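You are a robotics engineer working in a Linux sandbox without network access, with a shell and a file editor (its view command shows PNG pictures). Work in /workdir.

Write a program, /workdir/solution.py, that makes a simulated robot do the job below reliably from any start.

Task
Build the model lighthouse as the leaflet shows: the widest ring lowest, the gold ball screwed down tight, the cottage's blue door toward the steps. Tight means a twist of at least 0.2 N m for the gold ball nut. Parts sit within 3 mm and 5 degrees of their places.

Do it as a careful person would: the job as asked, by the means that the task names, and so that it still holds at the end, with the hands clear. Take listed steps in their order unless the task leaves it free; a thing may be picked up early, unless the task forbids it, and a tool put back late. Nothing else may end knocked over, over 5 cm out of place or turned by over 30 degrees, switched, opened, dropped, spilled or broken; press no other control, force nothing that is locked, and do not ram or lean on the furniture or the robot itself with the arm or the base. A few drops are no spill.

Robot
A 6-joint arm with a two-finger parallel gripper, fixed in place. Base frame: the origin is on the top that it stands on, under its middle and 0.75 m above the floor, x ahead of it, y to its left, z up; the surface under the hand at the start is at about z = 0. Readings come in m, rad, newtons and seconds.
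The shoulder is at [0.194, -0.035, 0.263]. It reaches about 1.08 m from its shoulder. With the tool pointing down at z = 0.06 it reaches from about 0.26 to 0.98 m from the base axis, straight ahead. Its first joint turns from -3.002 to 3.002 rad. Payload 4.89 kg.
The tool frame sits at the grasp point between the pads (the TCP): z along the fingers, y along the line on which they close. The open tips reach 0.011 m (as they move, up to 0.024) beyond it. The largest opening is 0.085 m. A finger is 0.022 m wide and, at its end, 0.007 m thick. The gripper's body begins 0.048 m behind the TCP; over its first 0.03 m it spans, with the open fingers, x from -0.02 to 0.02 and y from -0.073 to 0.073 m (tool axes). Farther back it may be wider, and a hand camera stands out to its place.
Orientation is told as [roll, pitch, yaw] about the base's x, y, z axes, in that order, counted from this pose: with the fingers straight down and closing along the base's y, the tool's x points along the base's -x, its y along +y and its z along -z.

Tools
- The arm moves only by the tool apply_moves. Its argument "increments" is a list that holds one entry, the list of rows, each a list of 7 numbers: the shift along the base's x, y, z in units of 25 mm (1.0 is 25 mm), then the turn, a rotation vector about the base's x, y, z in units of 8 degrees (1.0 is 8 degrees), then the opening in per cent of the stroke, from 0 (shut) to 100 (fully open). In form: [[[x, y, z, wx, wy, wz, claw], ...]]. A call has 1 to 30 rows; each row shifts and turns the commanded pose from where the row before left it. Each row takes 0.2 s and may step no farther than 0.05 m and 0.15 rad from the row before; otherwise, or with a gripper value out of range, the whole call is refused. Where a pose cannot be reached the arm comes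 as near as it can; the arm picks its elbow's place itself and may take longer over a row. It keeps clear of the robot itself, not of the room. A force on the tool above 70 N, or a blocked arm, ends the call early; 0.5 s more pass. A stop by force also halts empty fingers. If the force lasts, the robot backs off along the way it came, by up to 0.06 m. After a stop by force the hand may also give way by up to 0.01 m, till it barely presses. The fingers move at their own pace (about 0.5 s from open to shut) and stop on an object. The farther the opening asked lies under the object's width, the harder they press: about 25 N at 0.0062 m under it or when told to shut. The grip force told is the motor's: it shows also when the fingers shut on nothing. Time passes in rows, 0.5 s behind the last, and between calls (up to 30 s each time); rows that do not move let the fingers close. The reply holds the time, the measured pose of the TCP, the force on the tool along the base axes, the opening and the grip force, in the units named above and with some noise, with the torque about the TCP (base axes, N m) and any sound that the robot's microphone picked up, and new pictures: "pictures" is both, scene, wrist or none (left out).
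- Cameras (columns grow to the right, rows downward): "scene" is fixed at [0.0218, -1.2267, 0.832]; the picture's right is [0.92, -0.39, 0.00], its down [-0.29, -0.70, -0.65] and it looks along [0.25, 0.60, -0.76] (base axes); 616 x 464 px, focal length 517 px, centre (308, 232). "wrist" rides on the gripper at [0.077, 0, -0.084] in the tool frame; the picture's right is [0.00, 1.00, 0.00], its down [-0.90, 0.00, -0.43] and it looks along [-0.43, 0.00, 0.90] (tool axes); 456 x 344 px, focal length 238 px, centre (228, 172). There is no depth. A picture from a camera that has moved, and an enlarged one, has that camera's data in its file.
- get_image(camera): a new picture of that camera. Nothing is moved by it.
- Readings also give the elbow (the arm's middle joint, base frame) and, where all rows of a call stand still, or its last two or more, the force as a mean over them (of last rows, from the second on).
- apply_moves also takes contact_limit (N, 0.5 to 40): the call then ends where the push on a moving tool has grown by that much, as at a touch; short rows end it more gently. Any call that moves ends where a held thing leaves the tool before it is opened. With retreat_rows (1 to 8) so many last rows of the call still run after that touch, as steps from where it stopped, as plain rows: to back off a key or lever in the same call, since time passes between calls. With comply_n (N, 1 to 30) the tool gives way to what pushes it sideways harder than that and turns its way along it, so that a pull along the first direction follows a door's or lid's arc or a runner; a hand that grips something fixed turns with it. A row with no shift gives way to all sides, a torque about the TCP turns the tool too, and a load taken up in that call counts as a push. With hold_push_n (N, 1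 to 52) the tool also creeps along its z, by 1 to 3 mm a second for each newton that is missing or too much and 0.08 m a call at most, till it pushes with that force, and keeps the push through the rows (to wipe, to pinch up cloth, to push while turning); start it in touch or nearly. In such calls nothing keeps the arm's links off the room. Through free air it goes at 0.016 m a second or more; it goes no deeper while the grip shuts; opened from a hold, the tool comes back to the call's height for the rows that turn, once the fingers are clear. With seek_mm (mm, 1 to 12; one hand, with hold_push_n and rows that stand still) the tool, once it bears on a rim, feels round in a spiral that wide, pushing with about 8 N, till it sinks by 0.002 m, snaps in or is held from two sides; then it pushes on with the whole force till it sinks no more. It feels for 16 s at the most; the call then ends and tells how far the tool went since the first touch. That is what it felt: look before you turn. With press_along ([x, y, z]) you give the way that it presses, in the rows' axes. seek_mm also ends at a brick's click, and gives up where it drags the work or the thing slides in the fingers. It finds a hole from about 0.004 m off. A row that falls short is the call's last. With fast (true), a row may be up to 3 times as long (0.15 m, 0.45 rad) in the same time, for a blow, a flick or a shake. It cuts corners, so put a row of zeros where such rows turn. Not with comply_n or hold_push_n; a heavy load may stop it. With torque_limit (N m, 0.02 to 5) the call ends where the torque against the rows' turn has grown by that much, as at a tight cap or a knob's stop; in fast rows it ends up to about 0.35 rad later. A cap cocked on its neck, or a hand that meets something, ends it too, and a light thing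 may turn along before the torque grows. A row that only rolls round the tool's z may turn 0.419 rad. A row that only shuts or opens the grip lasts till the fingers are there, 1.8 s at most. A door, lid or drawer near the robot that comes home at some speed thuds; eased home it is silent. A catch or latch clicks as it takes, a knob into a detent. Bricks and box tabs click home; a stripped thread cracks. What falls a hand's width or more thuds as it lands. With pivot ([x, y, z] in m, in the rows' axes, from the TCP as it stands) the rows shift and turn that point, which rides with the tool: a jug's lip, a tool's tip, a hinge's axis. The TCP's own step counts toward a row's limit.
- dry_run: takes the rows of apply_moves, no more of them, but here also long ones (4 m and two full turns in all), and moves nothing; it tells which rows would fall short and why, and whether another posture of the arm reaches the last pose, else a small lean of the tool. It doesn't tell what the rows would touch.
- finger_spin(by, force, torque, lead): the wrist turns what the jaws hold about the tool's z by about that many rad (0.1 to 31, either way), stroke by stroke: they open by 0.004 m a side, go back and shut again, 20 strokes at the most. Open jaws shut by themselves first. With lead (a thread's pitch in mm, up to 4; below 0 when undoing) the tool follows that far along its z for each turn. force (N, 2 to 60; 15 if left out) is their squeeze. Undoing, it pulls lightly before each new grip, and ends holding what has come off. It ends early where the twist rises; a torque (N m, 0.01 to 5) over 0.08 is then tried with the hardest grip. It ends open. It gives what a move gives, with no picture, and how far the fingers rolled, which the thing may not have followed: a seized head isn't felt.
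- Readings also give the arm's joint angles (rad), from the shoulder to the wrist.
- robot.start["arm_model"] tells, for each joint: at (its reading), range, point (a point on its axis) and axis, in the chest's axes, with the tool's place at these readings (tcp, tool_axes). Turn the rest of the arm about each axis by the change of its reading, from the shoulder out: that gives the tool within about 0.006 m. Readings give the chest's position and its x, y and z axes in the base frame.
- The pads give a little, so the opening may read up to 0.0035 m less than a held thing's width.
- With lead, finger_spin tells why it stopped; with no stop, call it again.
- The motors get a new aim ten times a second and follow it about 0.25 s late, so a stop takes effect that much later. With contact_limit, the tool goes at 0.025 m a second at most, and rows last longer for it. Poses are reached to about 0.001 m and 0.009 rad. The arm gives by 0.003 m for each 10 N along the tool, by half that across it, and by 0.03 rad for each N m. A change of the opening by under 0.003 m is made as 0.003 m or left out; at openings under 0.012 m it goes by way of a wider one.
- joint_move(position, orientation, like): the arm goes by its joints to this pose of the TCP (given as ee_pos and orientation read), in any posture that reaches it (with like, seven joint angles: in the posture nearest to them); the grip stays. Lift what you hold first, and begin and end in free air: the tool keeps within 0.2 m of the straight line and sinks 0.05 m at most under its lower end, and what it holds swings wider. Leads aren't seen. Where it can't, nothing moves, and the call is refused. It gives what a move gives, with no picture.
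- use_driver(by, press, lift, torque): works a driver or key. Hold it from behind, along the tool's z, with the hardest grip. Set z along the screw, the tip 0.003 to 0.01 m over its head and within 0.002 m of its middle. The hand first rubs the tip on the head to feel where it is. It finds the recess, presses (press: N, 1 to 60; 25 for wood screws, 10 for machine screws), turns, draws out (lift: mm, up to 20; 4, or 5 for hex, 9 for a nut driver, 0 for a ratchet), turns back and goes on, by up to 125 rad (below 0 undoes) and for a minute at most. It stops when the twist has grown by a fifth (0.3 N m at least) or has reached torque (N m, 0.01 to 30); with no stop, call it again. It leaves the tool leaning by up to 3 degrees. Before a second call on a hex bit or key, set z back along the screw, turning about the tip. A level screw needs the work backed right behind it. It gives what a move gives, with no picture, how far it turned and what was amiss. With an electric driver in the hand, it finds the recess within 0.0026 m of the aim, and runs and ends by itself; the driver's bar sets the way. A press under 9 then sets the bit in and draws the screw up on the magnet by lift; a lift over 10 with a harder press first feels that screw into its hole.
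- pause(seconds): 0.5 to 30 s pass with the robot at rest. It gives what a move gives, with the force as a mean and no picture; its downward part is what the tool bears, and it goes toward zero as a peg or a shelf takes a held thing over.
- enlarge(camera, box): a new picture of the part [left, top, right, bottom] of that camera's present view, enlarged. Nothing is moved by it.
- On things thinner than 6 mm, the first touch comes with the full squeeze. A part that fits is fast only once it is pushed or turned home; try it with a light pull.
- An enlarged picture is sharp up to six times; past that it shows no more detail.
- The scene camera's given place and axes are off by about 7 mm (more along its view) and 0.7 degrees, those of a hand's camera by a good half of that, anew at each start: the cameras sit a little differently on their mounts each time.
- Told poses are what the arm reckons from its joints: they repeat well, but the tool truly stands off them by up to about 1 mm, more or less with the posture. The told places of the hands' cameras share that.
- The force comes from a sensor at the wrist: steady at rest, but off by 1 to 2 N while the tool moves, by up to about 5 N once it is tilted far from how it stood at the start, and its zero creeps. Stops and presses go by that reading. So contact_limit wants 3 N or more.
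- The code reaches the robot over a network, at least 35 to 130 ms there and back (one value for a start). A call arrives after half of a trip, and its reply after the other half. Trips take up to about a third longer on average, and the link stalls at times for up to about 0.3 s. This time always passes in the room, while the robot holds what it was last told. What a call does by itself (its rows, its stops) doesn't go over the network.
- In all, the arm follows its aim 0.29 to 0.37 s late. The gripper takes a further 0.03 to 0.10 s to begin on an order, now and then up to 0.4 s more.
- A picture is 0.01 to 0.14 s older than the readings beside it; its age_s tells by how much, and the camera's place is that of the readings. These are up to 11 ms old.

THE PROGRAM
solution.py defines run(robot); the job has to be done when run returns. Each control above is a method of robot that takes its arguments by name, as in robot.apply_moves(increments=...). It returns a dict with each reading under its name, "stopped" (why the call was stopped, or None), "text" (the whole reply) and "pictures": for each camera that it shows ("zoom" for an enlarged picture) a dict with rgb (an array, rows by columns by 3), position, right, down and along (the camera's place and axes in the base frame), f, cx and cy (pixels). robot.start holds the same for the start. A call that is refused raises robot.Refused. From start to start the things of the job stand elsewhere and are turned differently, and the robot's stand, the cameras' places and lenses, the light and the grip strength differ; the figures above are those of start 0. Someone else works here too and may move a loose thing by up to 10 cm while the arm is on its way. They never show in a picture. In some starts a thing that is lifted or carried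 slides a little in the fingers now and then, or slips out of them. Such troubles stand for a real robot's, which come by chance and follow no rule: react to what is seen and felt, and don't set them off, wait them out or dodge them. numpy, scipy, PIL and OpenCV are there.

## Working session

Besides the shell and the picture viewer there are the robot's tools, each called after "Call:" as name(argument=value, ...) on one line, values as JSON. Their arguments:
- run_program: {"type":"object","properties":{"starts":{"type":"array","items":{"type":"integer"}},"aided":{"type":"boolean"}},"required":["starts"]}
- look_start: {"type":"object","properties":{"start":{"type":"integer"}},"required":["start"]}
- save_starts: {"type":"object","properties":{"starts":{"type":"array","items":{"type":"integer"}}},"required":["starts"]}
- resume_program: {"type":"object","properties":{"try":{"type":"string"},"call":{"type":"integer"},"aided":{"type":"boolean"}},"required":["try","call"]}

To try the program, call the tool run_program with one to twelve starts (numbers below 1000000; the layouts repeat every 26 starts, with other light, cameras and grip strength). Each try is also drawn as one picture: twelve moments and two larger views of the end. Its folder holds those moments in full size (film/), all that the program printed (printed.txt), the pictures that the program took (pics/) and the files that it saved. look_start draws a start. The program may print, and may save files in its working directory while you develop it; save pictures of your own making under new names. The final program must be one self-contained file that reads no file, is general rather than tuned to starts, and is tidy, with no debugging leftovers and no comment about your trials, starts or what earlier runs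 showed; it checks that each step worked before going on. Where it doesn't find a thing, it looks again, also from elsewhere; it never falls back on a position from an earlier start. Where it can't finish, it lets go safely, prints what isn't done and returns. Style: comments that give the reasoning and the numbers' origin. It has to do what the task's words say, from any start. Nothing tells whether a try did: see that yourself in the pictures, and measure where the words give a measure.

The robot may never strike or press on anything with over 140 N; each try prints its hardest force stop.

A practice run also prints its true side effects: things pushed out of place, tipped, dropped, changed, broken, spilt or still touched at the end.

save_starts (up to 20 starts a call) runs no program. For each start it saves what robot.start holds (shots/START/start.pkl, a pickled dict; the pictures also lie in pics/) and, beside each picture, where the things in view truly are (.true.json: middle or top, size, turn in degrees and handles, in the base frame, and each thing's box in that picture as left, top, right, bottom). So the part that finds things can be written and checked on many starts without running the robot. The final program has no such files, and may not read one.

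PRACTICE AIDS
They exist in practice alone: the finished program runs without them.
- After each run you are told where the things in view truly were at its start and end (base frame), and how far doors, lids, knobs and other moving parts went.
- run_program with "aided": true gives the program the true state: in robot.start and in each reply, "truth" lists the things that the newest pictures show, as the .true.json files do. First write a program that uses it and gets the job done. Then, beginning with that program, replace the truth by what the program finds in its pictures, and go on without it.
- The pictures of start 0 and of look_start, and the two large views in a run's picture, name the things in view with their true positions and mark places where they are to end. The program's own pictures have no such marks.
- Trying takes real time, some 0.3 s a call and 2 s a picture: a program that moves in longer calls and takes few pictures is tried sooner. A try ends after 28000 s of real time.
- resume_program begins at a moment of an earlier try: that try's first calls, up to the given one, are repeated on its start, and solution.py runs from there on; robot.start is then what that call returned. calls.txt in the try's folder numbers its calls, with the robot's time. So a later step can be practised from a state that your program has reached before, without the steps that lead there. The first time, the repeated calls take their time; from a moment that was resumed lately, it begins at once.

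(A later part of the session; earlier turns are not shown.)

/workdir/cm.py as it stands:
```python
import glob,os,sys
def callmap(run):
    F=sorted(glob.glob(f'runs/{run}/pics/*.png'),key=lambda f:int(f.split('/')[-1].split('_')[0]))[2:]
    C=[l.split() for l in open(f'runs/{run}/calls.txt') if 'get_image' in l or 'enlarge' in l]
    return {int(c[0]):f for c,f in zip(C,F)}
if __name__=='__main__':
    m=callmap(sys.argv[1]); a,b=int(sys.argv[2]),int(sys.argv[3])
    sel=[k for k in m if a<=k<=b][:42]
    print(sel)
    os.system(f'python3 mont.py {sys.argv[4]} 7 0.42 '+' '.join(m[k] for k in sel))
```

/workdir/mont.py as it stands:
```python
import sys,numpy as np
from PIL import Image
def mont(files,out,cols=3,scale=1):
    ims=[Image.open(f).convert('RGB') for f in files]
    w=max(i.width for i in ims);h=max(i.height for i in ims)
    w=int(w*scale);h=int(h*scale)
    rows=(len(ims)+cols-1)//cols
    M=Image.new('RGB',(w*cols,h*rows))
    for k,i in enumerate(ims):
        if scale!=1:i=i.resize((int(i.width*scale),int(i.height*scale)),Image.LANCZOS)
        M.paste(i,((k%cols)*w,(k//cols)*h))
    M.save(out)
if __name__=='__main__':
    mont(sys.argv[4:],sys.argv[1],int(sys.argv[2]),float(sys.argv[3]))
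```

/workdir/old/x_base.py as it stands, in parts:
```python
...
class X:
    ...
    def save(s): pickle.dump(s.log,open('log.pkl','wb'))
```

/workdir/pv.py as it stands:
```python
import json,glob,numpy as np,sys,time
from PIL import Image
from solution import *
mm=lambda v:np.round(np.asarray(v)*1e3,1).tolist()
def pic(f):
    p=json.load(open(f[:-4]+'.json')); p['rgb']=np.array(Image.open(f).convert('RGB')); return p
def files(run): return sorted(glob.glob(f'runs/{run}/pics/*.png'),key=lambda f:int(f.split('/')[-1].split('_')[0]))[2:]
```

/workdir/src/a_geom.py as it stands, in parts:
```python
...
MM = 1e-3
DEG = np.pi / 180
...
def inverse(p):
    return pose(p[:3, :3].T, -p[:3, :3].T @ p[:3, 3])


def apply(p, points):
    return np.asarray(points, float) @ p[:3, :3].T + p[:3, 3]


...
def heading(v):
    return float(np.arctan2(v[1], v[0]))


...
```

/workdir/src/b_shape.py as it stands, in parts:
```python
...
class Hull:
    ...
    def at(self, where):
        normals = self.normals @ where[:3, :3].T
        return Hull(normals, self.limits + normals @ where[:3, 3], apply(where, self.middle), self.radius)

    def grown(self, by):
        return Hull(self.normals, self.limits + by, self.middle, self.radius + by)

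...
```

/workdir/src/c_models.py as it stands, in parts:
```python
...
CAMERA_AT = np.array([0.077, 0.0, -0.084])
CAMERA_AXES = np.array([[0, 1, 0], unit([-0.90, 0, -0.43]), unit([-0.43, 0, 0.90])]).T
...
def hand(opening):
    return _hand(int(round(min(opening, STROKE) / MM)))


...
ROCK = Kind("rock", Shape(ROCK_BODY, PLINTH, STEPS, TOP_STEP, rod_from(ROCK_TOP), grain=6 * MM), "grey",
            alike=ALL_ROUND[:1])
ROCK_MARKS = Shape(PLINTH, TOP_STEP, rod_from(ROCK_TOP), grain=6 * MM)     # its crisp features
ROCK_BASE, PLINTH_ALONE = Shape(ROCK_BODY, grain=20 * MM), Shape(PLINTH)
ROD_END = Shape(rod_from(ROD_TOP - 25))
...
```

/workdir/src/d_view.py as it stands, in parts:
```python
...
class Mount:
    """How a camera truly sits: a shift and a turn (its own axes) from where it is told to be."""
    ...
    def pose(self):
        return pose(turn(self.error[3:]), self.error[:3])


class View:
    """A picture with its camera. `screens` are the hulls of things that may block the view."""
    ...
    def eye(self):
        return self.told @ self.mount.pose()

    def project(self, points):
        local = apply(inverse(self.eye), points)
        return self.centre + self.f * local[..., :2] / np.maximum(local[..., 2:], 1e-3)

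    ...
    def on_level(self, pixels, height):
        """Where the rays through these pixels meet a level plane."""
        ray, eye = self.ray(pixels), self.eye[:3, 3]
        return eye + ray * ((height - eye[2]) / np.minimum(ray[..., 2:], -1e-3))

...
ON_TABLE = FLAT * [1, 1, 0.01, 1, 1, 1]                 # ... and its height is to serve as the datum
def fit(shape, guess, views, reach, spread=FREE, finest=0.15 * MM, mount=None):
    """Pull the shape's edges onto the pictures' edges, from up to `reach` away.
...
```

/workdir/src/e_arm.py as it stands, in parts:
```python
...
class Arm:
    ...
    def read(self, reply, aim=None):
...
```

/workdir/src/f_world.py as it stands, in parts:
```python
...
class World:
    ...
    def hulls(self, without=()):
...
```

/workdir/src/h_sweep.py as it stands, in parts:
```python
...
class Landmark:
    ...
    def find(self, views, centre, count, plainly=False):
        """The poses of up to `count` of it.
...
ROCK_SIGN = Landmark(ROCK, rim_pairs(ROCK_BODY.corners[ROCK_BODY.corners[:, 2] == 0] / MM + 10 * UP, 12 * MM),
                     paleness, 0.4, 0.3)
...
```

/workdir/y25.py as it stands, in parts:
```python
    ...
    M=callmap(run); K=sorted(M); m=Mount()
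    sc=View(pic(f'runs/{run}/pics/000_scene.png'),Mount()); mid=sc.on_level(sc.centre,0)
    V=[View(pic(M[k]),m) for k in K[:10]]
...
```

Call:
run_program(starts=[1059,1060,1061,1062,1063,1064,1066,1067,1068,1069,1070,1071])

```text
start 1059: the program ran to its end; ended at 1164 s after 458 calls; force stops 0; side effects: none; picture: runs/048_start1059/film.png
truly, at the start (base frame, m): grey model rock middle [0.156, -0.57, 0.112], turned 74.0 degrees; widest white tower ring middle [0.368, -0.175, 0.02], turned 1.0 degrees; wide red tower ring middle [0.153, -0.294, 0.021], turned -102.0 degrees; middle white tower ring middle [0.354, -0.371, 0.019], turned 110.0 degrees; narrow red tower ring middle [0.25, -0.226, 0.021], turned -90.0 degrees; narrowest white tower ring middle [0.314, -0.257, 0.021], turned 84.0 degrees; gallery middle [0.25, -0.314, 0.016], turned -90.0 degrees; yellow lens middle [0.142, -0.843, 0.02], turned 83.0 degrees; lantern glass middle [0.11, -0.793, 0.021], turned -129.0 degrees; round red roof middle [0.229, -0.793, 0.019], turned -52.0 degrees; white cottage middle [0.326, -0.756, 0.021], turned -100.0 degrees; cottage roof middle [0.362, -0.857, 0.025], turned 83.0 degrees; gold ball nut middle [0.301, -0.858, 0.02], turned -3.0 degrees
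truly, at the end (base frame, m): grey model rock middle [0.155, -0.571, 0.112], turned 73.0 degrees; widest white tower ring middle [0.126, -0.608, 0.037], turned -2.0 degrees; wide red tower ring middle [0.126, -0.609, 0.063], turned -91.0 degrees; middle white tower ring middle [0.125, -0.608, 0.089], turned 91.0 degrees; narrow red tower ring middle [0.125, -0.608, 0.115], turned -105.0 degrees; narrowest white tower ring middle [0.125, -0.608, 0.141], turned 50.0 degrees; gallery middle [0.125, -0.609, 0.162], turned -107.0 degrees; lantern glass middle [0.126, -0.61, 0.175], turned -178.0 degrees; round red roof middle [0.126, -0.608, 0.201], turned -47.0 degrees; white cottage middle [0.153, -0.518, 0.039], turned 73.0 degrees; cottage roof middle [0.153, -0.519, 0.065], turned 73.0 degrees; gold ball nut middle [0.126, -0.608, 0.223], turned -13.0 degrees
truly, parts that move: mosquito heater switch turns from -7 (shut) to 7 (open) degrees: -7 at the start, -7 to -7 on the way, -7 at the end; desk fan speed dial turns from 0 (shut) to 120 (open) degrees: 0 at the start, 0 to 0 on the way, 0 at the end
The lighthouse is built, and its gold ball tightened to 0.35 N m.

start 1060: the program ran to its end; ended at 1189 s after 488 calls; force stops 0; side effects: none; picture: runs/048_start1060/film.png
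truly, at the start (base frame, m): grey model rock middle [0.576, -0.282, 0.112], turned 1.0 degrees; widest white tower ring middle [0.493, 0.11, 0.021], turned 20.0 degrees; wide red tower ring middle [0.396, -0.145, 0.021], turned 13.0 degrees; middle white tower ring middle [0.591, 0.016, 0.021], turned -135.0 degrees; narrow red tower ring middle [0.426, -0.001, 0.021], turned -45.0 degrees; narrowest white tower ring middle [0.365, -0.061, 0.021], turned -45.0 degrees; gallery middle [0.486, -0.106, 0.016], turned 165.0 degrees; yellow lens middle [0.967, -0.326, 0.009], turned -35.0 degrees; lantern glass middle [0.785, -0.559, 0.021], turned -50.0 degrees; round red roof middle [0.733, -0.455, 0.019], turned 152.0 degrees; white cottage middle [0.895, -0.304, 0.023], turned -13.0 degrees; cottage roof middle [0.94, -0.395, 0.025], turned 46.0 degrees; gold ball nut middle [0.836, -0.339, 0.02], turned -22.0 degrees; lighthouse ring board middle [0.457, -0.032, 0.004], turned -45.0 degrees; mosquito heater switch middle [0.757, -0.035, 0.025], turned to -7.0 degrees (shut -7.0, open 7.0); mosquito mat heater plug middle [0.769, 0.204, 0.15], turned -45.0 degrees
truly, at the end (base frame, m): grey model rock middle [0.574, -0.281, 0.112], turned 1.0 degrees; widest white tower ring middle [0.529, -0.265, 0.037], turned -38.0 degrees; wide red tower ring middle [0.529, -0.265, 0.063], turned 53.0 degrees; middle white tower ring middle [0.529, -0.265, 0.089], turned -165.0 degrees; narrow red tower ring middle [0.529, -0.265, 0.115], turned -73.0 degrees; narrowest white tower ring middle [0.529, -0.265, 0.141], turned -47.0 degrees; gallery middle [0.529, -0.265, 0.162], turned 152.0 degrees; lantern glass middle [0.53, -0.266, 0.175], turned -3.0 degrees; round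 red roof middle [0.528, -0.265, 0.201], turned 157.0 degrees; white cottage middle [0.623, -0.263, 0.039], turned 1.0 degrees; cottage roof middle [0.622, -0.263, 0.065], turned 2.0 degrees; gold ball nut middle [0.529, -0.265, 0.223], turned -68.0 degrees
truly, parts that move: mosquito heater switch turns from -7 (shut) to 7 (open) degrees: -7 at the start, -7 to -7 on the way, -7 at the end
The lighthouse is built, and its gold ball tightened to 0.35 N m.

start 1061: the program ran to its end; ended at 1142 s after 491 calls; force stops 0; side effects: none; picture: runs/048_start1061/film.png
truly, at the start (base frame, m): grey model rock middle [0.258, -0.607, 0.112], turned 177.0 degrees; widest white tower ring middle [0.385, -0.276, 0.021], turned -90.0 degrees; wide red tower ring middle [0.192, -0.361, 0.021], turned -144.0 degrees; middle white tower ring middle [0.404, -0.353, 0.021], turned 179.0 degrees; narrow red tower ring middle [0.3, -0.276, 0.021], turned -90.0 degrees; narrowest white tower ring middle [0.215, -0.276, 0.021], turned -90.0 degrees; gallery middle [0.3, -0.364, 0.016], turned -90.0 degrees; yellow lens middle [0.363, -0.886, 0.02], turned 106.0 degrees; lantern glass middle [0.256, -0.951, 0.024], turned 22.0 degrees; round red roof middle [0.273, -0.865, 0.019], turned 106.0 degrees; white cottage middle [0.392, -0.813, 0.022], turned -157.0 degrees; cottage roof middle [0.443, -0.92, 0.021], turned 85.0 degrees; gold ball nut middle [0.174, -0.883, 0.02], turned 128.0 degrees; desk fan vanes middle [0.445, 0.01, 0.265], turned to 0.0 degrees (shut 0.0, open 180.0); desk fan plug middle [0.688, -0.17, 0.15], turned -90.0 degrees; mosquito mat heater plug middle [0.688, -0.4, 0.15], turned -90.0 degrees
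truly, at the end (base frame, m): grey model rock middle [0.261, -0.608, 0.112], turned 178.0 degrees; widest white tower ring middle [0.305, -0.627, 0.037], turned -40.0 degrees; wide red tower ring middle [0.304, -0.627, 0.063], turned -92.0 degrees; middle white tower ring middle [0.305, -0.627, 0.089], turned 162.0 degrees; narrow red tower ring middle [0.305, -0.626, 0.115], turned -115.0 degrees; narrowest white tower ring middle [0.305, -0.627, 0.141], turned -77.0 degrees; gallery middle [0.305, -0.627, 0.162], turned -96.0 degrees; lantern glass middle [0.305, -0.626, 0.175], turned 38.0 degrees; round red roof middle [0.305, -0.627, 0.201], turned 118.0 degrees; white cottage middle [0.211, -0.623, 0.039], turned 177.0 degrees; cottage roof middle [0.211, -0.623, 0.065], turned -3.0 degrees; gold ball nut middle [0.305, -0.627, 0.223], turned 133.0 degrees; lighthouse ring board middle [0.3, -0.32, 0.004], turned -90.0 degrees
truly, parts that move: desk fan vanes turns from 0 (shut) to 180 (open) degrees: 0 at the start, 0 to 0 on the way, 0 at the end; mosquito heater switch turns from -7 (shut) to 7 (open) degrees: -7 at the start, -7 to -7 on the way, -7 at the end
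Trouble with the narrow red ring: the fingers missed it.
The lighthouse is built, and its gold ball tightened to 0.35 N m.

start 1062: the program ran to its end; ended at 1293 s after 539 calls; force stops 0; side effects: none; picture: runs/048_start1062/film.png
truly, at the start (base frame, m): grey model rock middle [0.6, -0.326, 0.112], turned -132.0 degrees; widest white tower ring middle [0.482, 0.066, 0.021], turned 135.0 degrees; wide red tower ring middle [0.436, -0.141, 0.021], turned -167.0 degrees; middle white tower ring middle [0.577, -0.004, 0.021], turned -78.0 degrees; narrow red tower ring middle [0.423, -0.01, 0.021], turned -43.0 degrees; narrowest white tower ring middle [0.364, -0.071, 0.021], turned -43.0 degrees; gallery middle [0.487, -0.07, 0.016], turned -43.0 degrees; yellow lens middle [0.692, -0.442, 0.009], turned -138.0 degrees; lantern glass middle [0.841, -0.402, 0.024], turned 128.0 degrees; round red roof middle [0.787, -0.47, 0.019], turned 52.0 degrees; white cottage middle [0.873, -0.275, 0.02], turned -32.0 degrees; cottage roof middle [0.952, -0.378, 0.025], turned -175.0 degrees; gold ball nut middle [0.851, -0.5, 0.02], turned -41.0 degrees; lighthouse ring board middle [0.455, -0.04, 0.004], turned -43.0 degrees
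truly, at the end (base frame, m): grey model rock middle [0.601, -0.325, 0.112], turned -132.0 degrees; widest white tower ring middle [0.643, -0.303, 0.037], turned 38.0 degrees; wide red tower ring middle [0.644, -0.304, 0.063], turned -145.0 degrees; middle white tower ring middle [0.644, -0.304, 0.089], turned -105.0 degrees; narrow red tower ring middle [0.643, -0.304, 0.115], turned -69.0 degrees; narrowest white tower ring middle [0.643, -0.304, 0.141], turned -43.0 degrees; gallery middle [0.643, -0.304, 0.162], turned -58.0 degrees; lantern glass middle [0.643, -0.304, 0.175], turned 127.0 degrees; round red roof middle [0.643, -0.303, 0.201], turned 57.0 degrees; white cottage middle [0.58, -0.373, 0.039], turned -132.0 degrees; cottage roof middle [0.58, -0.374, 0.065], turned -132.0 degrees; gold ball nut middle [0.643, -0.304, 0.223], turned -48.0 degrees; lighthouse ring board middle [0.455, -0.04, 0.004], turned -43.0 degrees
truly, parts that move: mosquito heater switch turns from -7 (shut) to 7 (open) degrees: -7 at the start, -7 to -7 on the way, -7 at the end
Trouble with the cottage roof: it has been moved.
Trouble with the middle white ring: it slipped out of the fingers.
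The lighthouse is built, and its gold ball tightened to 0.35 N m.

start 1063: the program ran to its end; ended at 1077 s after 452 calls; force stops 0; side effects: none; picture: runs/048_start1063/film.png
truly, at the start (base frame, m): grey model rock middle [0.25, -0.653, 0.112], turned -110.0 degrees; widest white tower ring middle [0.398, -0.236, 0.021], turned -125.0 degrees; wide red tower ring middle [0.185, -0.347, 0.021], turned 14.0 degrees; middle white tower ring middle [0.408, -0.391, 0.021], turned 50.0 degrees; narrow red tower ring middle [0.3, -0.276, 0.021], turned -90.0 degrees; narrowest white tower ring middle [0.198, -0.277, 0.021], turned 2.0 degrees; gallery middle [0.3, -0.364, 0.016], turned -90.0 degrees; yellow lens middle [0.217, -0.893, 0.02], turned -160.0 degrees; lantern glass middle [0.218, -0.947, 0.024], turned -87.0 degrees; round red roof middle [0.298, -0.857, 0.019], turned -87.0 degrees; white cottage middle [0.421, -0.826, 0.023], turned -4.0 degrees; cottage roof middle [0.398, -0.921, 0.025], turned 9.0 degrees; gold ball nut middle [0.189, -0.851, 0.02], turned -149.0 degrees; mosquito mat heater plug middle [0.688, -0.4, 0.15], turned -90.0 degrees; desk fan plug middle [0.688, -0.17, 0.15], turned -90.0 degrees; mosquito mat heater cord middle [0.646, -0.45, 0.027]
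truly, at the end (base frame, m): grey model rock middle [0.251, -0.651, 0.112], turned -109.0 degrees; widest white tower ring middle [0.282, -0.615, 0.037], turned 145.0 degrees; wide red tower ring middle [0.281, -0.615, 0.063], turned -11.0 degrees; middle white tower ring middle [0.282, -0.615, 0.089], turned 33.0 degrees; narrow red tower ring middle [0.282, -0.615, 0.115], turned -106.0 degrees; narrowest white tower ring middle [0.282, -0.615, 0.141], turned 16.0 degrees; gallery middle [0.282, -0.615, 0.162], turned -96.0 degrees; lantern glass middle [0.282, -0.616, 0.175], turned -87.0 degrees; round red roof middle [0.282, -0.615, 0.201], turned -78.0 degrees; white cottage middle [0.251, -0.704, 0.039], turned -110.0 degrees; cottage roof middle [0.251, -0.704, 0.065], turned 70.0 degrees; gold ball nut middle [0.282, -0.615, 0.223], turned -145.0 degrees; lighthouse ring board middle [0.3, -0.32, 0.004], turned -90.0 degrees
truly, parts that move: desk fan vanes turns from 0 (shut) to 180 (open) degrees: 0 at the start, 0 to 0 on the way, 0 at the end; mosquito heater switch turns from -7 (shut) to 7 (open) degrees: -7 at the start, -7 to -7 on the way, -7 at the end; desk fan speed dial turns from 0 (shut) to 120 (open) degrees: 0 at the start, 0 to 0 on the way, 0 at the end
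The lighthouse is built, and its gold ball tightened to 0.35 N m.

start 1064: the program ran to its end; ended at 189 s after 90 calls; force stops 0; side effects: none; picture: runs/048_start1064/film.png
truly, at the start (base frame, m): grey model rock middle [0.565, -0.265, 0.112], turned 100.0 degrees; widest white tower ring middle [0.481, 0.06, 0.021], turned -49.0 degrees; wide red tower ring middle [0.397, -0.126, 0.021], turned 176.0 degrees; middle white tower ring middle [0.572, -0.009, 0.021], turned -45.0 degrees; narrow red tower ring middle [0.417, 0.004, 0.021], turned -49.0 degrees; narrowest white tower ring middle [0.353, -0.051, 0.021], turned -49.0 degrees; gallery middle [0.484, -0.074, 0.016], turned -56.0 degrees; yellow lens middle [0.743, -0.481, 0.02], turned -12.0 degrees; lantern glass middle [0.766, -0.533, 0.021], turned 42.0 degrees; round red roof middle [0.822, -0.403, 0.019], turned -9.0 degrees; white cottage middle [0.862, -0.289, 0.023], turned 9.0 degrees; cottage roof middle [0.938, -0.382, 0.025], turned 49.0 degrees; gold ball nut middle [0.942, -0.288, 0.013], turned 175.0 degrees; desk fan plug middle [0.607, 0.366, 0.15], turned -45.0 degrees; mosquito mat heater plug middle [0.769, 0.204, 0.15], turned -45.0 degrees; desk fan cord middle [0.522, 0.386, 0.024]
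truly, at the end (base frame, m): grey model rock middle [0.565, -0.265, 0.112], turned 100.0 degrees; widest white tower ring middle [0.481, 0.06, 0.021], turned -49.0 degrees; wide red tower ring middle [0.397, -0.126, 0.021], turned 176.0 degrees; middle white tower ring middle [0.572, -0.009, 0.021], turned -45.0 degrees; narrow red tower ring middle [0.417, 0.004, 0.021], turned -49.0 degrees; narrowest white tower ring middle [0.353, -0.051, 0.021], turned -49.0 degrees; gallery middle [0.484, -0.074, 0.016], turned -56.0 degrees; yellow lens middle [0.743, -0.481, 0.02], turned -12.0 degrees; lantern glass middle [0.766, -0.533, 0.021], turned 42.0 degrees; round red roof middle [0.822, -0.403, 0.019], turned -9.0 degrees; white cottage middle [0.862, -0.289, 0.023], turned 9.0 degrees; cottage roof middle [0.938, -0.382, 0.025], turned 49.0 degrees; gold ball nut middle [0.942, -0.288, 0.013], turned 175.0 degrees
truly, parts that move: mosquito heater switch turns from -7 (shut) to 7 (open) degrees: -7 at the start, -7 to -7 on the way, -7 at the end
Stopped: the rock's plinth and rod cannot be made out. Not fitted: cottage, cottage roof, widest white ring, wide red ring, middle white ring, narrow red ring, narrowest white ring, gallery, lens, lantern glass, round roof, gold ball nut

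start 1066: the program ran to its end; ended at 1233 s after 514 calls; force stops 0; side effects: none; picture: runs/048_start1066/film.png
truly, at the start (base frame, m): grey model rock middle [0.221, -0.579, 0.112], turned -135.0 degrees; widest white tower ring middle [0.381, -0.253, 0.019], turned 5.0 degrees; wide red tower ring middle [0.129, -0.361, 0.021], turned 100.0 degrees; middle white tower ring middle [0.389, -0.364, 0.019], turned 175.0 degrees; narrow red tower ring middle [0.241, -0.274, 0.021], turned -83.0 degrees; narrowest white tower ring middle [0.156, -0.283, 0.021], turned -83.0 degrees; gallery middle [0.251, -0.361, 0.016], turned -83.0 degrees; yellow lens middle [0.156, -0.891, 0.02], turned 176.0 degrees; lantern glass middle [0.169, -0.934, 0.024], turned -83.0 degrees; round red roof middle [0.21, -0.845, 0.019], turned -136.0 degrees; white cottage middle [0.332, -0.826, 0.023], turned 7.0 degrees; cottage roof middle [0.336, -0.893, 0.025], turned 130.0 degrees; gold ball nut middle [0.127, -0.811, 0.02], turned -145.0 degrees
truly, at the end (base frame, m): grey model rock middle [0.223, -0.578, 0.112], turned -135.0 degrees; widest white tower ring middle [0.266, -0.559, 0.037], turned -64.0 degrees; wide red tower ring middle [0.266, -0.558, 0.063], turned 134.0 degrees; middle white tower ring middle [0.266, -0.559, 0.089], turned 150.0 degrees; narrow red tower ring middle [0.266, -0.559, 0.115], turned -72.0 degrees; narrowest white tower ring middle [0.266, -0.559, 0.141], turned -58.0 degrees; gallery middle [0.266, -0.559, 0.162], turned -83.0 degrees; lantern glass middle [0.266, -0.56, 0.175], turned -60.0 degrees; round red roof middle [0.266, -0.559, 0.201], turned -117.0 degrees; white cottage middle [0.199,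 -0.625, 0.039], turned -135.0 degrees; cottage roof middle [0.199, -0.625, 0.065], turned -135.0 degrees; gold ball nut middle [0.266, -0.559, 0.223], turned -130.0 degrees; lighthouse ring board middle [0.246, -0.317, 0.004], turned -83.0 degrees
truly, parts that move: desk fan vanes turns from 0 (shut) to 180 (open) degrees: 0 at the start, 0 to 0 on the way, 0 at the end; mosquito heater switch turns from -7 (shut) to 7 (open) degrees: -7 at the start, -7 to -7 on the way, -7 at the end; desk fan speed dial turns from 0 (shut) to 120 (open) degrees: 0 at the start, 0 to 0 on the way, 0 at the end
The lighthouse is built, and its gold ball tightened to 0.35 N m.

start 1067: the program ran to its end; ended at 1184 s after 483 calls; force stops 0; side effects: none; picture: runs/048_start1067/film.png
truly, at the start (base frame, m): grey model rock middle [0.099, -0.668, 0.112], turned -136.0 degrees; widest white tower ring middle [0.31, -0.246, 0.021], turned 117.0 degrees; wide red tower ring middle [0.072, -0.379, 0.021], turned -101.0 degrees; middle white tower ring middle [0.335, -0.351, 0.019], turned 86.0 degrees; narrow red tower ring middle [0.196, -0.282, 0.021], turned -89.0 degrees; narrowest white tower ring middle [0.081, -0.298, 0.021], turned -32.0 degrees; gallery middle [0.197, -0.37, 0.016], turned -89.0 degrees; yellow lens middle [0.221, -0.947, 0.02], turned 178.0 degrees; lantern glass middle [0.11, -0.95, 0.024], turned -90.0 degrees; round red roof middle [0.178, -0.858, 0.019], turned -180.0 degrees; white cottage middle [0.29, -0.834, 0.023], turned -160.0 degrees; cottage roof middle [0.298, -0.937, 0.025], turned -86.0 degrees; gold ball nut middle [0.003, -0.896, 0.013], turned -100.0 degrees; desk fan plug middle [0.588, -0.17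, 0.15], turned -90.0 degrees; mosquito mat heater plug middle [0.588, -0.4, 0.15], turned -90.0 degrees; desk fan vanes middle [0.345, 0.01, 0.265], turned to 0.0 degrees (shut 0.0, open 180.0)
truly, at the end (base frame, m): grey model rock middle [0.103, -0.665, 0.112], turned -135.0 degrees; widest white tower ring middle [0.146, -0.645, 0.037], turned 147.0 degrees; wide red tower ring middle [0.146, -0.645, 0.063], turned -132.0 degrees; middle white tower ring middle [0.147, -0.646, 0.089], turned 55.0 degrees; narrow red tower ring middle [0.146, -0.646, 0.115], turned -85.0 degrees; narrowest white tower ring middle [0.146, -0.646, 0.141], turned -37.0 degrees; gallery middle [0.146, -0.645, 0.162], turned -95.0 degrees; yellow lens middle [0.147, -0.645, 0.175], turned 159.0 degrees; lantern glass middle [0.146, -0.646, 0.175], turned -78.0 degrees; round red roof middle [0.147, -0.645, 0.201], turned -173.0 degrees; white cottage middle [0.08, -0.712, 0.039], turned -135.0 degrees; cottage roof middle [0.08, -0.713, 0.065], turned 45.0 degrees; gold ball nut middle [0.146, -0.645, 0.223], turned -101.0 degrees; lighthouse ring board middle [0.196, -0.326, 0.004], turned -89.0 degrees; desk fan vanes middle [0.345, 0.01, 0.265], turned to 0.0 degrees (shut 0.0, open 180.0)
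truly, parts that move: desk fan vanes turns from 0 (shut) to 180 (open) degrees: 0 at the start, 0 to 0 on the way, 0 at the end; mosquito heater switch turns from -7 (shut) to 7 (open) degrees: -7 at the start, -7 to -7 on the way, -7 at the end; desk fan speed dial turns from 0 (shut) to 120 (open) degrees: 0 at the start, 0 to 0 on the way, 0 at the end
The lighthouse is built, and its gold ball tightened to 0.35 N m.

start 1068: the program ran to its end; ended at 1075 s after 452 calls; force stops 0; side effects: none; picture: runs/048_start1068/film.png
truly, at the start (base frame, m): grey model rock middle [0.269, -0.598, 0.112], turned 103.0 degrees; widest white tower ring middle [0.423, -0.23, 0.021], turned 71.0 degrees; wide red tower ring middle [0.215, -0.314, 0.021], turned -90.0 degrees; middle white tower ring middle [0.396, -0.338, 0.021], turned -89.0 degrees; narrow red tower ring middle [0.3, -0.226, 0.021], turned -90.0 degrees; narrowest white tower ring middle [0.234, -0.23, 0.021], turned 138.0 degrees; gallery middle [0.3, -0.314, 0.016], turned -90.0 degrees; yellow lens middle [0.231, -0.85, 0.02], turned 5.0 degrees; lantern glass middle [0.21, -0.9, 0.024], turned -90.0 degrees; round red roof middle [0.306, -0.792, 0.019], turned 11.0 degrees; white cottage middle [0.411, -0.833, 0.023], turned 53.0 degrees; cottage roof middle [0.176, -0.833, 0.025], turned 8.0 degrees; gold ball nut middle [0.29, -0.862, 0.02], turned -137.0 degrees; desk fan plug middle [0.688, -0.12, 0.15], turned -90.0 degrees; desk fan vanes middle [0.445, 0.06, 0.265], turned to 0.0 degrees (shut 0.0, open 180.0); mosquito mat heater plug middle [0.688, -0.35, 0.15], turned -90.0 degrees
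truly, at the end (base frame, m): grey model rock middle [0.269, -0.599, 0.112], turned 102.0 degrees; widest white tower ring middle [0.262, -0.647, 0.037], turned 24.0 degrees; wide red tower ring middle [0.262, -0.647, 0.063], turned -115.0 degrees; middle white tower ring middle [0.262, -0.647, 0.089], turned -106.0 degrees; narrow red tower ring middle [0.262, -0.647, 0.115], turned -109.0 degrees; narrowest white tower ring middle [0.262, -0.646, 0.141], turned 144.0 degrees; gallery middle [0.261, -0.646, 0.162], turned -99.0 degrees; lantern glass middle [0.262, -0.647, 0.175], turned -67.0 degrees; round red roof middle [0.262, -0.647, 0.201], turned 21.0 degrees; white cottage middle [0.241, -0.554, 0.039], turned 103.0 degrees; cottage roof middle [0.241, -0.555, 0.065], turned -77.0 degrees; gold ball nut middle [0.262, -0.646, 0.223], turned -129.0 degrees; lighthouse ring board middle [0.3, -0.27, 0.004], turned -90.0 degrees
truly, parts that move: desk fan vanes turns from 0 (shut) to 180 (open) degrees: 0 at the start, 0 to 0 on the way, 0 at the end; mosquito heater switch turns from -7 (shut) to 7 (open) degrees: -7 at the start, -7 to -7 on the way, -7 at the end; desk fan speed dial turns from 0 (shut) to 120 (open) degrees: 0 at the start, 0 to 0 on the way, 0 at the end
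The lighthouse is built, and its gold ball tightened to 0.35 N m.

start 1069: the program ran to its end; ended at 1305 s after 519 calls; force stops 0; side effects: none; picture: runs/048_start1069/film.png
truly, at the start (base frame, m): grey model rock middle [0.185, -0.619, 0.112], turned -98.0 degrees; widest white tower ring middle [0.391, -0.222, 0.019], turned 72.0 degrees; wide red tower ring middle [0.173, -0.325, 0.021], turned 94.0 degrees; middle white tower ring middle [0.343, -0.351, 0.021], turned -97.0 degrees; narrow red tower ring middle [0.241, -0.235, 0.021], turned 113.0 degrees; narrowest white tower ring middle [0.146, -0.232, 0.021], turned 69.0 degrees; gallery middle [0.248, -0.311, 0.016], turned -93.0 degrees; yellow lens middle [0.15, -0.75, 0.009], turned 180.0 degrees; lantern glass middle [0.144, -0.825, 0.024], turned 159.0 degrees; round red roof middle [0.221, -0.835, 0.019], turned 165.0 degrees; white cottage middle [0.35, -0.787, 0.023], turned -138.0 degrees; cottage roof middle [0.335, -0.902, 0.025], turned 0.0 degrees; gold ball nut middle [0.269, -0.909, 0.02], turned -143.0 degrees; mosquito mat heater plug middle [0.638, -0.35, 0.15], turned -90.0 degrees; mosquito heater switch middle [0.46, -0.51, 0.025], turned to -7.0 degrees (shut -7.0, open 7.0); mosquito mat heater cord middle [0.596, -0.4, 0.027]
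truly, at the end (base frame, m): grey model rock middle [0.185, -0.617, 0.112], turned -98.0 degrees; widest white tower ring middle [0.209, -0.576, 0.037], turned -10.0 degrees; wide red tower ring middle [0.208, -0.576, 0.063], turned 112.0 degrees; middle white tower ring middle [0.209, -0.576, 0.089], turned -114.0 degrees; narrow red tower ring middle [0.208, -0.576, 0.115], turned 113.0 degrees; narrowest white tower ring middle [0.209, -0.576, 0.141], turned 85.0 degrees; gallery middle [0.209, -0.576, 0.162], turned -98.0 degrees; lantern glass middle [0.208, -0.576, 0.175], turned 174.0 degrees; round red roof middle [0.209, -0.576, 0.201], turned 175.0 degrees; white cottage middle [0.196, -0.669, 0.039], turned -98.0 degrees; cottage roof middle [0.196, -0.669, 0.065], turned 82.0 degrees; gold ball nut middle [0.208, -0.575, 0.223], turned -153.0 degrees; lighthouse ring board middle [0.25, -0.267, 0.004], turned -93.0 degrees
truly, parts that move: mosquito heater switch turns from -7 (shut) to 7 (open) degrees: -7 at the start, -7 to -7 on the way, -7 at the end
The lighthouse is built, and its gold ball tightened to 0.35 N m.

start 1070: the program ran to its end; ended at 1322 s after 524 calls; force stops 0; side effects: none; picture: runs/048_start1070/film.png
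truly, at the start (base frame, m): grey model rock middle [0.241, -0.538, 0.112], turned 176.0 degrees; widest white tower ring middle [0.439, -0.19, 0.019], turned -152.0 degrees; wide red tower ring middle [0.159, -0.358, 0.019], turned 100.0 degrees; middle white tower ring middle [0.428, -0.328, 0.021], turned -15.0 degrees; narrow red tower ring middle [0.3, -0.226, 0.021], turned -90.0 degrees; narrowest white tower ring middle [0.215, -0.226, 0.021], turned -90.0 degrees; gallery middle [0.3, -0.314, 0.016], turned -90.0 degrees; yellow lens middle [0.393, -0.832, 0.02], turned 13.0 degrees; lantern glass middle [0.175, -0.864, 0.024], turned -164.0 degrees; round red roof middle [0.269, -0.782, 0.019], turned 174.0 degrees; white cottage middle [0.342, -0.808, 0.023], turned -92.0 degrees; cottage roof middle [0.363, -0.899, 0.025], turned -2.0 degrees; gold ball nut middle [0.475, -0.794, 0.013], turned 104.0 degrees
truly, at the end (base frame, m): grey model rock middle [0.241, -0.538, 0.112], turned 176.0 degrees; widest white tower ring middle [0.284, -0.559, 0.037], turned 142.0 degrees; wide red tower ring middle [0.284, -0.559, 0.063], turned 111.0 degrees; middle white tower ring middle [0.284, -0.559, 0.089], turned -38.0 degrees; narrow red tower ring middle [0.285, -0.559, 0.115], turned -96.0 degrees; gallery middle [0.285, -0.559, 0.162], turned -102.0 degrees; lantern glass middle [0.284, -0.559, 0.175], turned -147.0 degrees; round red roof middle [0.284, -0.559, 0.201], turned -176.0 degrees; white cottage middle [0.191, -0.551, 0.039], turned 176.0 degrees; cottage roof middle [0.192, -0.551, 0.065], turned -4.0 degrees; gold ball nut middle [0.284, -0.558, 0.223], turned 9.0 degrees; lighthouse ring board middle [0.3, -0.27, 0.004], turned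 -90.0 degrees
truly, parts that move: mosquito heater switch turns from -7 (shut) to 7 (open) degrees: -7 at the start, -7 to -7 on the way, -7 at the end; desk fan vanes turns from 0 (shut) to 180 (open) degrees: 0 at the start, 0 to 0 on the way, 0 at the end; desk fan speed dial turns from 0 (shut) to 120 (open) degrees: 0 at the start, 0 to 0 on the way, 0 at the end
Trouble with the cottage: it has been moved.
The lighthouse is built, and its gold ball tightened to 0.35 N m.

start 1071: the program ran to its end; ended at 1443 s after 548 calls; force stops 0; side effects: none; picture: runs/048_start1071/film.png
truly, at the start (base frame, m): grey model rock middle [0.628, -0.264, 0.112], turned 98.0 degrees; widest white tower ring middle [0.52, 0.106, 0.019], turned 114.0 degrees; wide red tower ring middle [0.379, -0.125, 0.021], turned -52.0 degrees; middle white tower ring middle [0.565, -0.008, 0.021], turned -66.0 degrees; narrow red tower ring middle [0.405, -0.011, 0.021], turned 57.0 degrees; narrowest white tower ring middle [0.347, -0.043, 0.021], turned -45.0 degrees; gallery middle [0.488, -0.058, 0.016], turned 128.0 degrees; yellow lens middle [0.848, -0.427, 0.02], turned -43.0 degrees; lantern glass middle [0.762, -0.515, 0.024], turned -150.0 degrees; round red roof middle [0.885, -0.342, 0.019], turned 177.0 degrees; white cottage middle [0.698, -0.459, 0.022], turned 23.0 degrees; cottage roof middle [0.938, -0.398, 0.025], turned 42.0 degrees; gold ball nut middle [0.823, -0.393, 0.02], turned -136.0 degrees; mosquito mat heater cord middle [0.775, 0.138, 0.027]; mosquito heater switch middle [0.757, -0.035, 0.025], turned to -7.0 degrees (shut -7.0, open 7.0); mosquito mat heater middle [0.797, -0.009, 0.028], turned -45.0 degrees
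truly, at the end (base frame, m): grey model rock middle [0.627, -0.265, 0.112], turned 97.0 degrees; widest white tower ring middle [0.616, -0.311, 0.037], turned 44.0 degrees; wide red tower ring middle [0.616, -0.31, 0.063], turned -75.0 degrees; middle white tower ring middle [0.615, -0.311, 0.089], turned -88.0 degrees; narrow red tower ring middle [0.616, -0.311, 0.115], turned 49.0 degrees; narrowest white tower ring middle [0.616, -0.311, 0.141], turned -44.0 degrees; gallery middle [0.616, -0.311, 0.162], turned 118.0 degrees; lantern glass middle [0.616, -0.312, 0.175], turned -138.0 degrees; round red roof middle [0.616, -0.311, 0.201], turned 176.0 degrees; white cottage middle [0.603, -0.218, 0.039], turned 97.0 degrees; cottage roof middle [0.603, -0.218, 0.065], turned 97.0 degrees; gold ball nut middle [0.615, -0.311, 0.223], turned -139.0 degrees
truly, parts that move: mosquito heater switch turns from -7 (shut) to 7 (open) degrees: -7 at the start, -7 to -7 on the way, -7 at the end; desk fan speed dial turns from 0 (shut) to 120 (open) degrees: 0 at the start, 0 to 0 on the way, 0 at the end
Trouble with the narrow red ring: it slipped out of the fingers.
The lighthouse is built, and its gold ball tightened to 0.35 N m.
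```

```bash
cd /workdir && cat > y26.py <<'E'
exec(open('pv.py').read())
from cm import callmap
run='048_start1064'
M=callmap(run); K=sorted(M); m=Mount()
print(''.join('w' if 'wrist' in M[k] else 'z' for k in K))
sc=View(pic(f'runs/{run}/pics/000_scene.png'),Mount()); mid=sc.on_level(sc.centre,0)
V=[View(pic(M[k]),m) for k in K]
for v in V:
    tool=v.told@inverse(pose(CAMERA_AXES,CAMERA_AT)); v.screens=[h.at(tool).grown(0.7*MM) for h in hand(0.085).hulls[:-2]]
n=[i for i,k in enumerate(K) if 'zoom' in M[k]][0]
rock=ROCK_SIGN.find(V[:n],mid,1)[0]
whole=V[n:n+6:2]; close=V[n+1:n+6:2]+V[n+6:n+10]
f=fit(ROCK.shape,rock,whole,12*MM,ON_TABLE,0.8*MM,m); rock=f.pose; rough=m.error
print('rough',f.score,mm(apply(rock,ROCK.shape.middle)),heading(rock[:3,0])/DEG,mm(m.error))
R=[]
for reach in (2.5,6,10,16):
    m.error=rough; f=fit(ROCK_MARKS,rock,close,reach*MM,ON_TABLE,mount=m); R.append((f,m.error))
    print(reach,round(f.score,2),round(f.weakest,2),mm(m.error),[round(fit(ROCK_MARKS,f.pose,[v],0.4*MM,np.ones(6)*1e-6).score,2) for v in close])
f,m.error=max(R,key=lambda r:r[0].score); ims=[]
for v in close:
    im=np.ascontiguousarray(v.rgb.astype(np.uint8))
    for p in v.project(apply(f.pose,np.vstack([PLINTH_ALONE.outer,ROD_END.outer]))):
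        if np.abs(p).max()<3000: cv2.circle(im,tuple(map(int,p)),2,(255,0,0),-1)
    ims.append(cv2.resize(im,(342,258)))
Image.fromarray(np.vstack([np.hstack(ims[:4]),np.hstack(ims[4:]+[ims[0]*0])])).save('v/m.png')
E
OMP_NUM_THREADS=1 timeout 300 python3 y26.py; sed -n 78,210p src/d_view.py
```

```text
wwwwzzzzzzzzzzwwwwzzzzzzzzzzzzzwwwwzzzzzzzzzzzzz
rough 0.4619400656750555 [568.5, -258.5, 111.5] 99.4431179859345 [-5.4, -9.7, 18.9, -2.2, 17.2, 18.6]
2.5 0.3 0.0 [-2.7, -6.8, 14.3, -2.9, 23.7, -8.3] [0.06, 0.16, 0.0, 0.0, 0.01, 0.11, 0.07]
6 0.28 0.03 [5.9, -9.5, 17.7, -3.4, -4.7, -11.4] [0.27, 0.21, 0.07, 0.02, 0.02, 0.0, 0.1]
10 0.32 0.14 [5.4, -8.4, 22.8, 1.9, 3.7, -17.8] [0.25, 0.28, 0.03, 0.11, 0.08, 0.0, 0.22]
16 0.32 0.14 [6.0, -6.7, 23.1, 8.8, 5.6, -17.0] [0.26, 0.32, 0.04, 0.08, 0.02, 0.0, 0.21]
        out = np.zeros(len(points), bool)
        for hull in self.screens:
            out |= hull.cuts(points, self.eye[:3, 3])
        return out


def direction_of(view, point):
    return unit(view.eye[:3, 3] - point)


class Trace:
    """A shape's edge points in one view, each with the picture's edges that lie near it."""

    CHOICES = 3

    def __init__(self, view, shape, where, reach):
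        self.view = view
        local, tangent = shape.edges(apply(inverse(where), view.eye[:3, 3]))
        self.expected = len(local)
        points = apply(where, local)
        pixels = view.project(points)
        along = view.project(points + 0.1 * MM * tangent @ where[:3, :3].T) - pixels
        self.scale = view.f / np.maximum(apply(inverse(view.eye), points)[:, 2], 0.02)
        # An edge seen end-on has no direction in the picture.
        keep = view.frames(pixels, 3) & (np.linalg.norm(along, axis=1) > 0.02 * MM * self.scale)
        keep[keep] = ~view.blocked(points[keep])
        self.local, self.pixels, self.scale = local[keep], pixels[keep], self.scale[keep]
        along = unit(along[keep])
        self.normal = np.c_[-along[:, 1], along[:, 0]]
        self.offset = self.strength = np.zeros((0, self.CHOICES))
        if len(self.local):
            self._search(along, reach * np.median(self.scale) + 2.5)

    def _search(self, along, reach_px):
        stride = max(1.0, reach_px / 24)
        count = int(reach_px / stride) + 2
        steps = np.arange(-count, count + 1) * stride
        line = self.pixels[:, None] + steps[:, None] * self.normal[:, None]
        rows = [self.view.tones(line + k * stride * along[:, None], stride) for k in (-1.5, 0, 1.5)]
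        mean = sum(rows) / 3
        across = np.linalg.norm(mean[:, 2:] - mean[:, :-2], axis=2) / 2
        # A true edge changes across its line, not along it: this drops edges that merely cross.
        lengthwise = np.linalg.norm(rows[2] - rows[0], axis=2)[:, 1:-1] / 3
        before, here, after = across[:, :-2], across[:, 1:-1], across[:, 2:]
        peak = (here >= before) & (here > after) & self.view.frames(line[:, 2:-2], 1)
        strength = np.where(peak, np.maximum(here - 2 * lengthwise[:, 1:-1], 0), 0)
        offset = steps[2:-2] + stride * 0.5 * (before - after) / np.minimum(before - 2 * here + after, -1e-6)
        best = np.argsort(-strength, axis=1)[:, :self.CHOICES]
        self.offset = np.take_along_axis(offset, best, 1)
        # Grain and wood figure stay under about 2 grey levels a pixel; from 8 on an edge is plain.
        self.strength = np.clip((np.take_along_axis(strength, best, 1) - 1.5) / 6, 0, 1)

    def misfit(self, where, slack):
        """Each point's distance (m) from its likeliest edge, and how far that match is trusted."""
        moved = ((self.view.project(apply(where, self.local)) - self.pixels) * self.normal).sum(1)
        off = (moved[:, None] - self.offset) / self.scale[:, None]
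        trust = self.strength * np.exp(-0.5 * off ** 2 / (slack ** 2 + (0.6 / self.scale[:, None]) ** 2))
        best = trust.argmax(1)[:, None]
        return np.take_along_axis(off, best, 1)[:, 0], np.take_along_axis(trust, best, 1)[:, 0]

    def slopes(self, where):
        """How the misfits change with the thing's pose and with the camera's mount."""
        points, eye = apply(where, self.local), self.view.eye
        seen = apply(inverse(eye), points)
        push = np.c_[self.normal, -(self.normal * seen[:, :2]).sum(1) / seen[:, 2]]
        world = push @ eye[:3, :3].T
        return np.c_[world, np.cross(points - where[:3, 3], world)], -np.c_[push, np.cross(seen, push)]


class Fit:
    """A pose with its evidence. The pictures hold `count` of the shape's edge points, which is
    the share `seen` of them all; the share `score` of these lie on an edge, and `weakest` in the worst picture."""

    def __init__(self, where, shifts, trusts, expected):
        trust = np.concatenate(trusts)
        self.pose, self.shifts, self.count = where, shifts, len(trust)
        self.score, self.seen = float(trust.sum() / max(len(trust), 12)), len(trust) / max(expected, 1)
        self.weakest = min(one.sum() / max(len(one), 12) for one in trusts)

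    @property
    def latest(self):
        """The pose as the arm reckons it in the posture of the last view."""
        return shifted(self.pose, self.shifts[-1])


def best_fit(fits):
    return max(fits, key=lambda one: one.score)


FREE = np.array([0.02, 0.02, 0.02, 0.5, 0.5, 0.5])      # how far a pose may stray from its guess
FLAT = np.array([0.02, 0.02, 1e-3, 1e-4, 1e-4, 0.5])    # ... when the thing is known to lie level
ON_TABLE = FLAT * [1, 1, 0.01, 1, 1, 1]                 # ... and its height is to serve as the datum


def fit(shape, guess, views, reach, spread=FREE, finest=0.15 * MM, mount=None):
    """Pull the shape's edges onto the pictures' edges, from up to `reach` away.

    The arm's told pose is off by up to a millimetre, differently for each view, so every
    view may shift by about that much. With `mount`, the camera's seat is
    solved for too (the task gives about 4 mm and 0.4 degrees for it)."""
    where, shifts = guess.copy(), np.zeros((len(views), 3))
    slack, last = reach / 2, 0
    while last < 2:
        last += slack <= finest
        # While the match is loose the views must agree, or each would settle on whatever edge is nearest.
        play = 0.6 * MM if len(views) > 1 and slack < 0.7 * MM else 1e-6
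        sigma = np.r_[spread, np.array([4, 4, 6]) * MM, [0.4 * DEG] * 3, [play] * shifts.size]
        traces = [Trace(view, shape, shifted(where, shift), 2.5 * slack) for view, shift in zip(views, shifts)]
        for _ in range(3):
            state = np.r_[step_between(guess, where), mount.error if mount else np.zeros(6), shifts.ravel()]
            normal, pull = np.diag(sigma ** -2.0), state / sigma ** 2
            if shape.round:     # its turn about its own axis cannot be seen, so it is held
                normal[3:6, 3:6] += 1e10 * np.outer(where[:3, 2], where[:3, 2])
            for k, trace in enumerate(traces):
                if len(trace.local) < 8:
                    continue
                off, trust = trace.misfit(shifted(where, shifts[k]), slack)
                by_pose, by_mount = trace.slopes(shifted(where, shifts[k]))
                rows = np.zeros((len(off), len(sigma)))
                rows[:, :6], rows[:, 12 + 3 * k:15 + 3 * k] = by_pose, by_pose[:, :3]
                if mount:
                    rows[:, 6:12] = by_mount
                # Neighbouring points err together: a view counts as 60 measurements at the most.
                weight = trust * min(1, 60 / len(off)) / ((slack / 2) ** 2 + (0.3 / trace.scale) ** 2)
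                normal += rows.T @ (rows * weight[:, None])
                pull += rows.T @ (off * weight)
            step = -np.linalg.solve(normal, pull)
            where, shifts = nudged(where, step[:6]), shifts + step[12:].reshape(-1, 3)
            if mount:
                mount.error = mount.error + step[6:12]
        slack = max(slack * 0.6, finest)
    trusts = [trace.misfit(shifted(where, shift), 1.5 * finest)[1] for trace, shift in zip(traces, shifts)]
    return Fit(where, shifts, trusts, sum(trace.expected for trace in traces))
```

View /workdir/v/m.png

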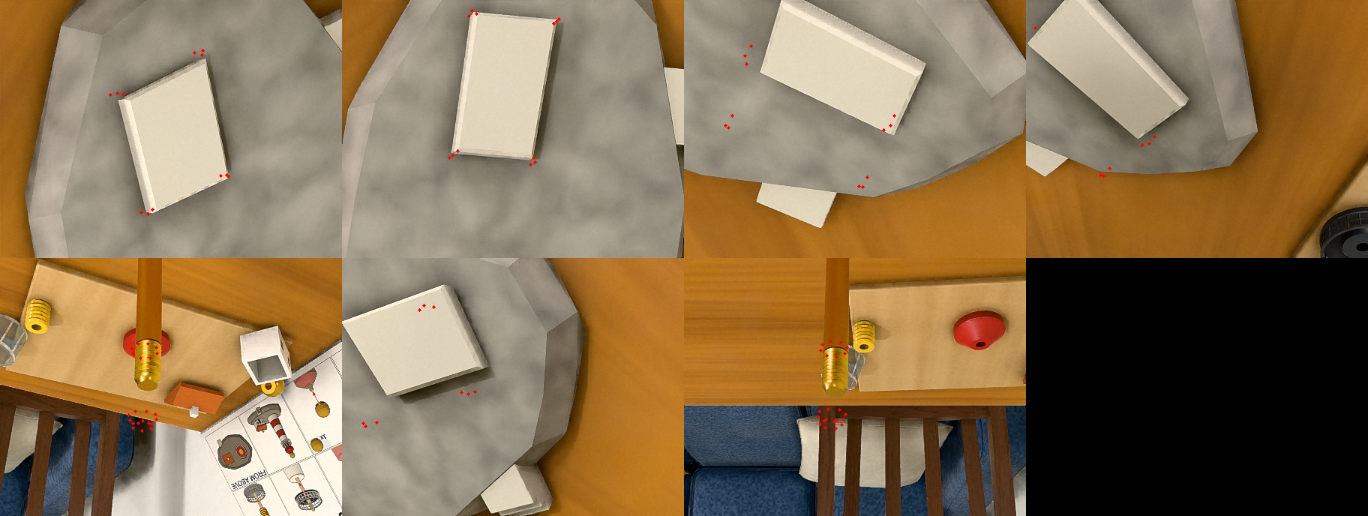

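```bash
cd /workdir && cat > y27.py <<'E'
exec(open('pv.py').read())
from cm import callmap
import re,pickle,os
def load(run,which=0):
    M=callmap(run); K=sorted(M); m=Mount()
    s=''.join('w' if 'wrist' in M[k] else 'z' for k in K)
    n=s.index('z'); first=n+17*which
    def view(k):
        v=View(pic(M[k]),m); tool=v.told@inverse(pose(CAMERA_AXES,CAMERA_AT)); v.screens=[h.at(tool).grown(0.7*MM) for h in hand(0.085).hulls[:-2]]; return v
    cache=f'v/r_{run}.pkl'
    if not os.path.exists(cache):
        sc=View(pic(f'runs/{run}/pics/000_scene.png'),Mount()); mid=sc.on_level(sc.centre,0)
        pickle.dump(ROCK_SIGN.find([view(k) for k in K[:4]],mid,1)[0],open(cache,'wb'))
    V=[view(k) for k in K[first:first+10]]
    return m,pickle.load(open(cache,'rb')),V[0:6:2],V[1:6:2]+V[6:]
if __name__=='__main__':
  for which in (0,1,2):
    m,rock0,whole,close=load('048_start1064',which)
    for name,e in [('0',np.zeros(6))]+[(f'{s}{i}',s*8*MM*np.eye(6)[i]) for i in range(3) for s in (-1,1)][:6*(which==0)]:
        out=[]
        for reach in (6,12):
            m.error=e; t=time.time(); f=fit(ROCK.shape,rock0,whole,reach*MM,ON_TABLE,0.8*MM,m); out.append('W%d %.2f %s'%(reach,f.score,np.round(m.error*1e3).astype(int)))
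        for reach in (6,16):
            m.error=e; f=fit(ROCK_MARKS,rock0,close,reach*MM,ON_TABLE,mount=m); out.append('M%d %.2f %s'%(reach,f.score,np.round(m.error*1e3).astype(int)))
        print(which,name,' '.join(re.sub(' +',' ',o) for o in out),round(time.time()-t,1))
E
OMP_NUM_THREADS=1 timeout 500 python3 y27.py
```

```text
0 0 W6 0.46 [ -7 -10 19 -2 17 25] W12 0.46 [ -5 -10 19 -2 17 19] M6 0.26 [ -2 -2 19 22 21 -17] M16 0.26 [ 12 -10 3 -18 -35 10] 1.2
0 -10 W6 0.44 [ -4 -2 8 -7 -11 -2] W12 0.66 [-5 3 13 -3 -2 -2] M6 0.38 [ -7 -2 11 -7 8 -17] M16 0.76 [ -3 1 10 -14 -3 -11] 1.1
0 10 W6 0.44 [-3 -9 17 2 7 18] W12 0.46 [ -6 -10 19 -1 18 20] M6 0.30 [ 8 -2 12 3 -3 -7] M16 0.26 [ 12 -11 2 -17 -40 12] 1.1
0 -11 W6 0.41 [-2 -8 14 -3 1 32] W12 0.46 [ -7 -10 19 -1 19 21] M6 0.22 [ 7 -3 -5 -6 2 -10] M16 0.26 [ 12 -11 3 -17 -39 13] 1.1
0 11 W6 0.59 [ -3 4 11 0 -14 1] W12 0.66 [-5 3 13 -3 -2 -1] M6 0.57 [ -3 1 10 -15 -2 -11] M16 0.76 [ -3 1 10 -14 -3 -11] 1.1
0 -12 W6 0.39 [-4 -9 15 -1 13 6] W12 0.47 [ -7 -10 19 -2 19 21] M6 0.18 [ 6 2 -11 -7 9 -15] M16 0.26 [ 12 -11 2 -18 -40 12] 0.8
0 12 W6 0.45 [-3 -8 18 0 12 15] W12 0.46 [ -5 -10 19 -3 17 19] M6 0.24 [ 0 -1 13 6 21 -14] M16 0.35 [ 5 -7 23 8 4 -14] 1.0
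1 0 W6 0.47 [ -7 -10 17 -2 15 24] W12 0.47 [ -4 -10 18 -4 17 15] M6 0.28 [ -4 -6 11 -8 13 -14] M16 0.27 [ 11 -11 2 -16 -38 12] 1.2
2 0 W6 0.45 [-3 -9 16 0 8 17] W12 0.46 [-1 -8 18 -2 15 7] M6 0.26 [ -2 -4 12 5 5 -10] M16 0.22 [ 12 -10 2 -17 -41 17] 1.2
```

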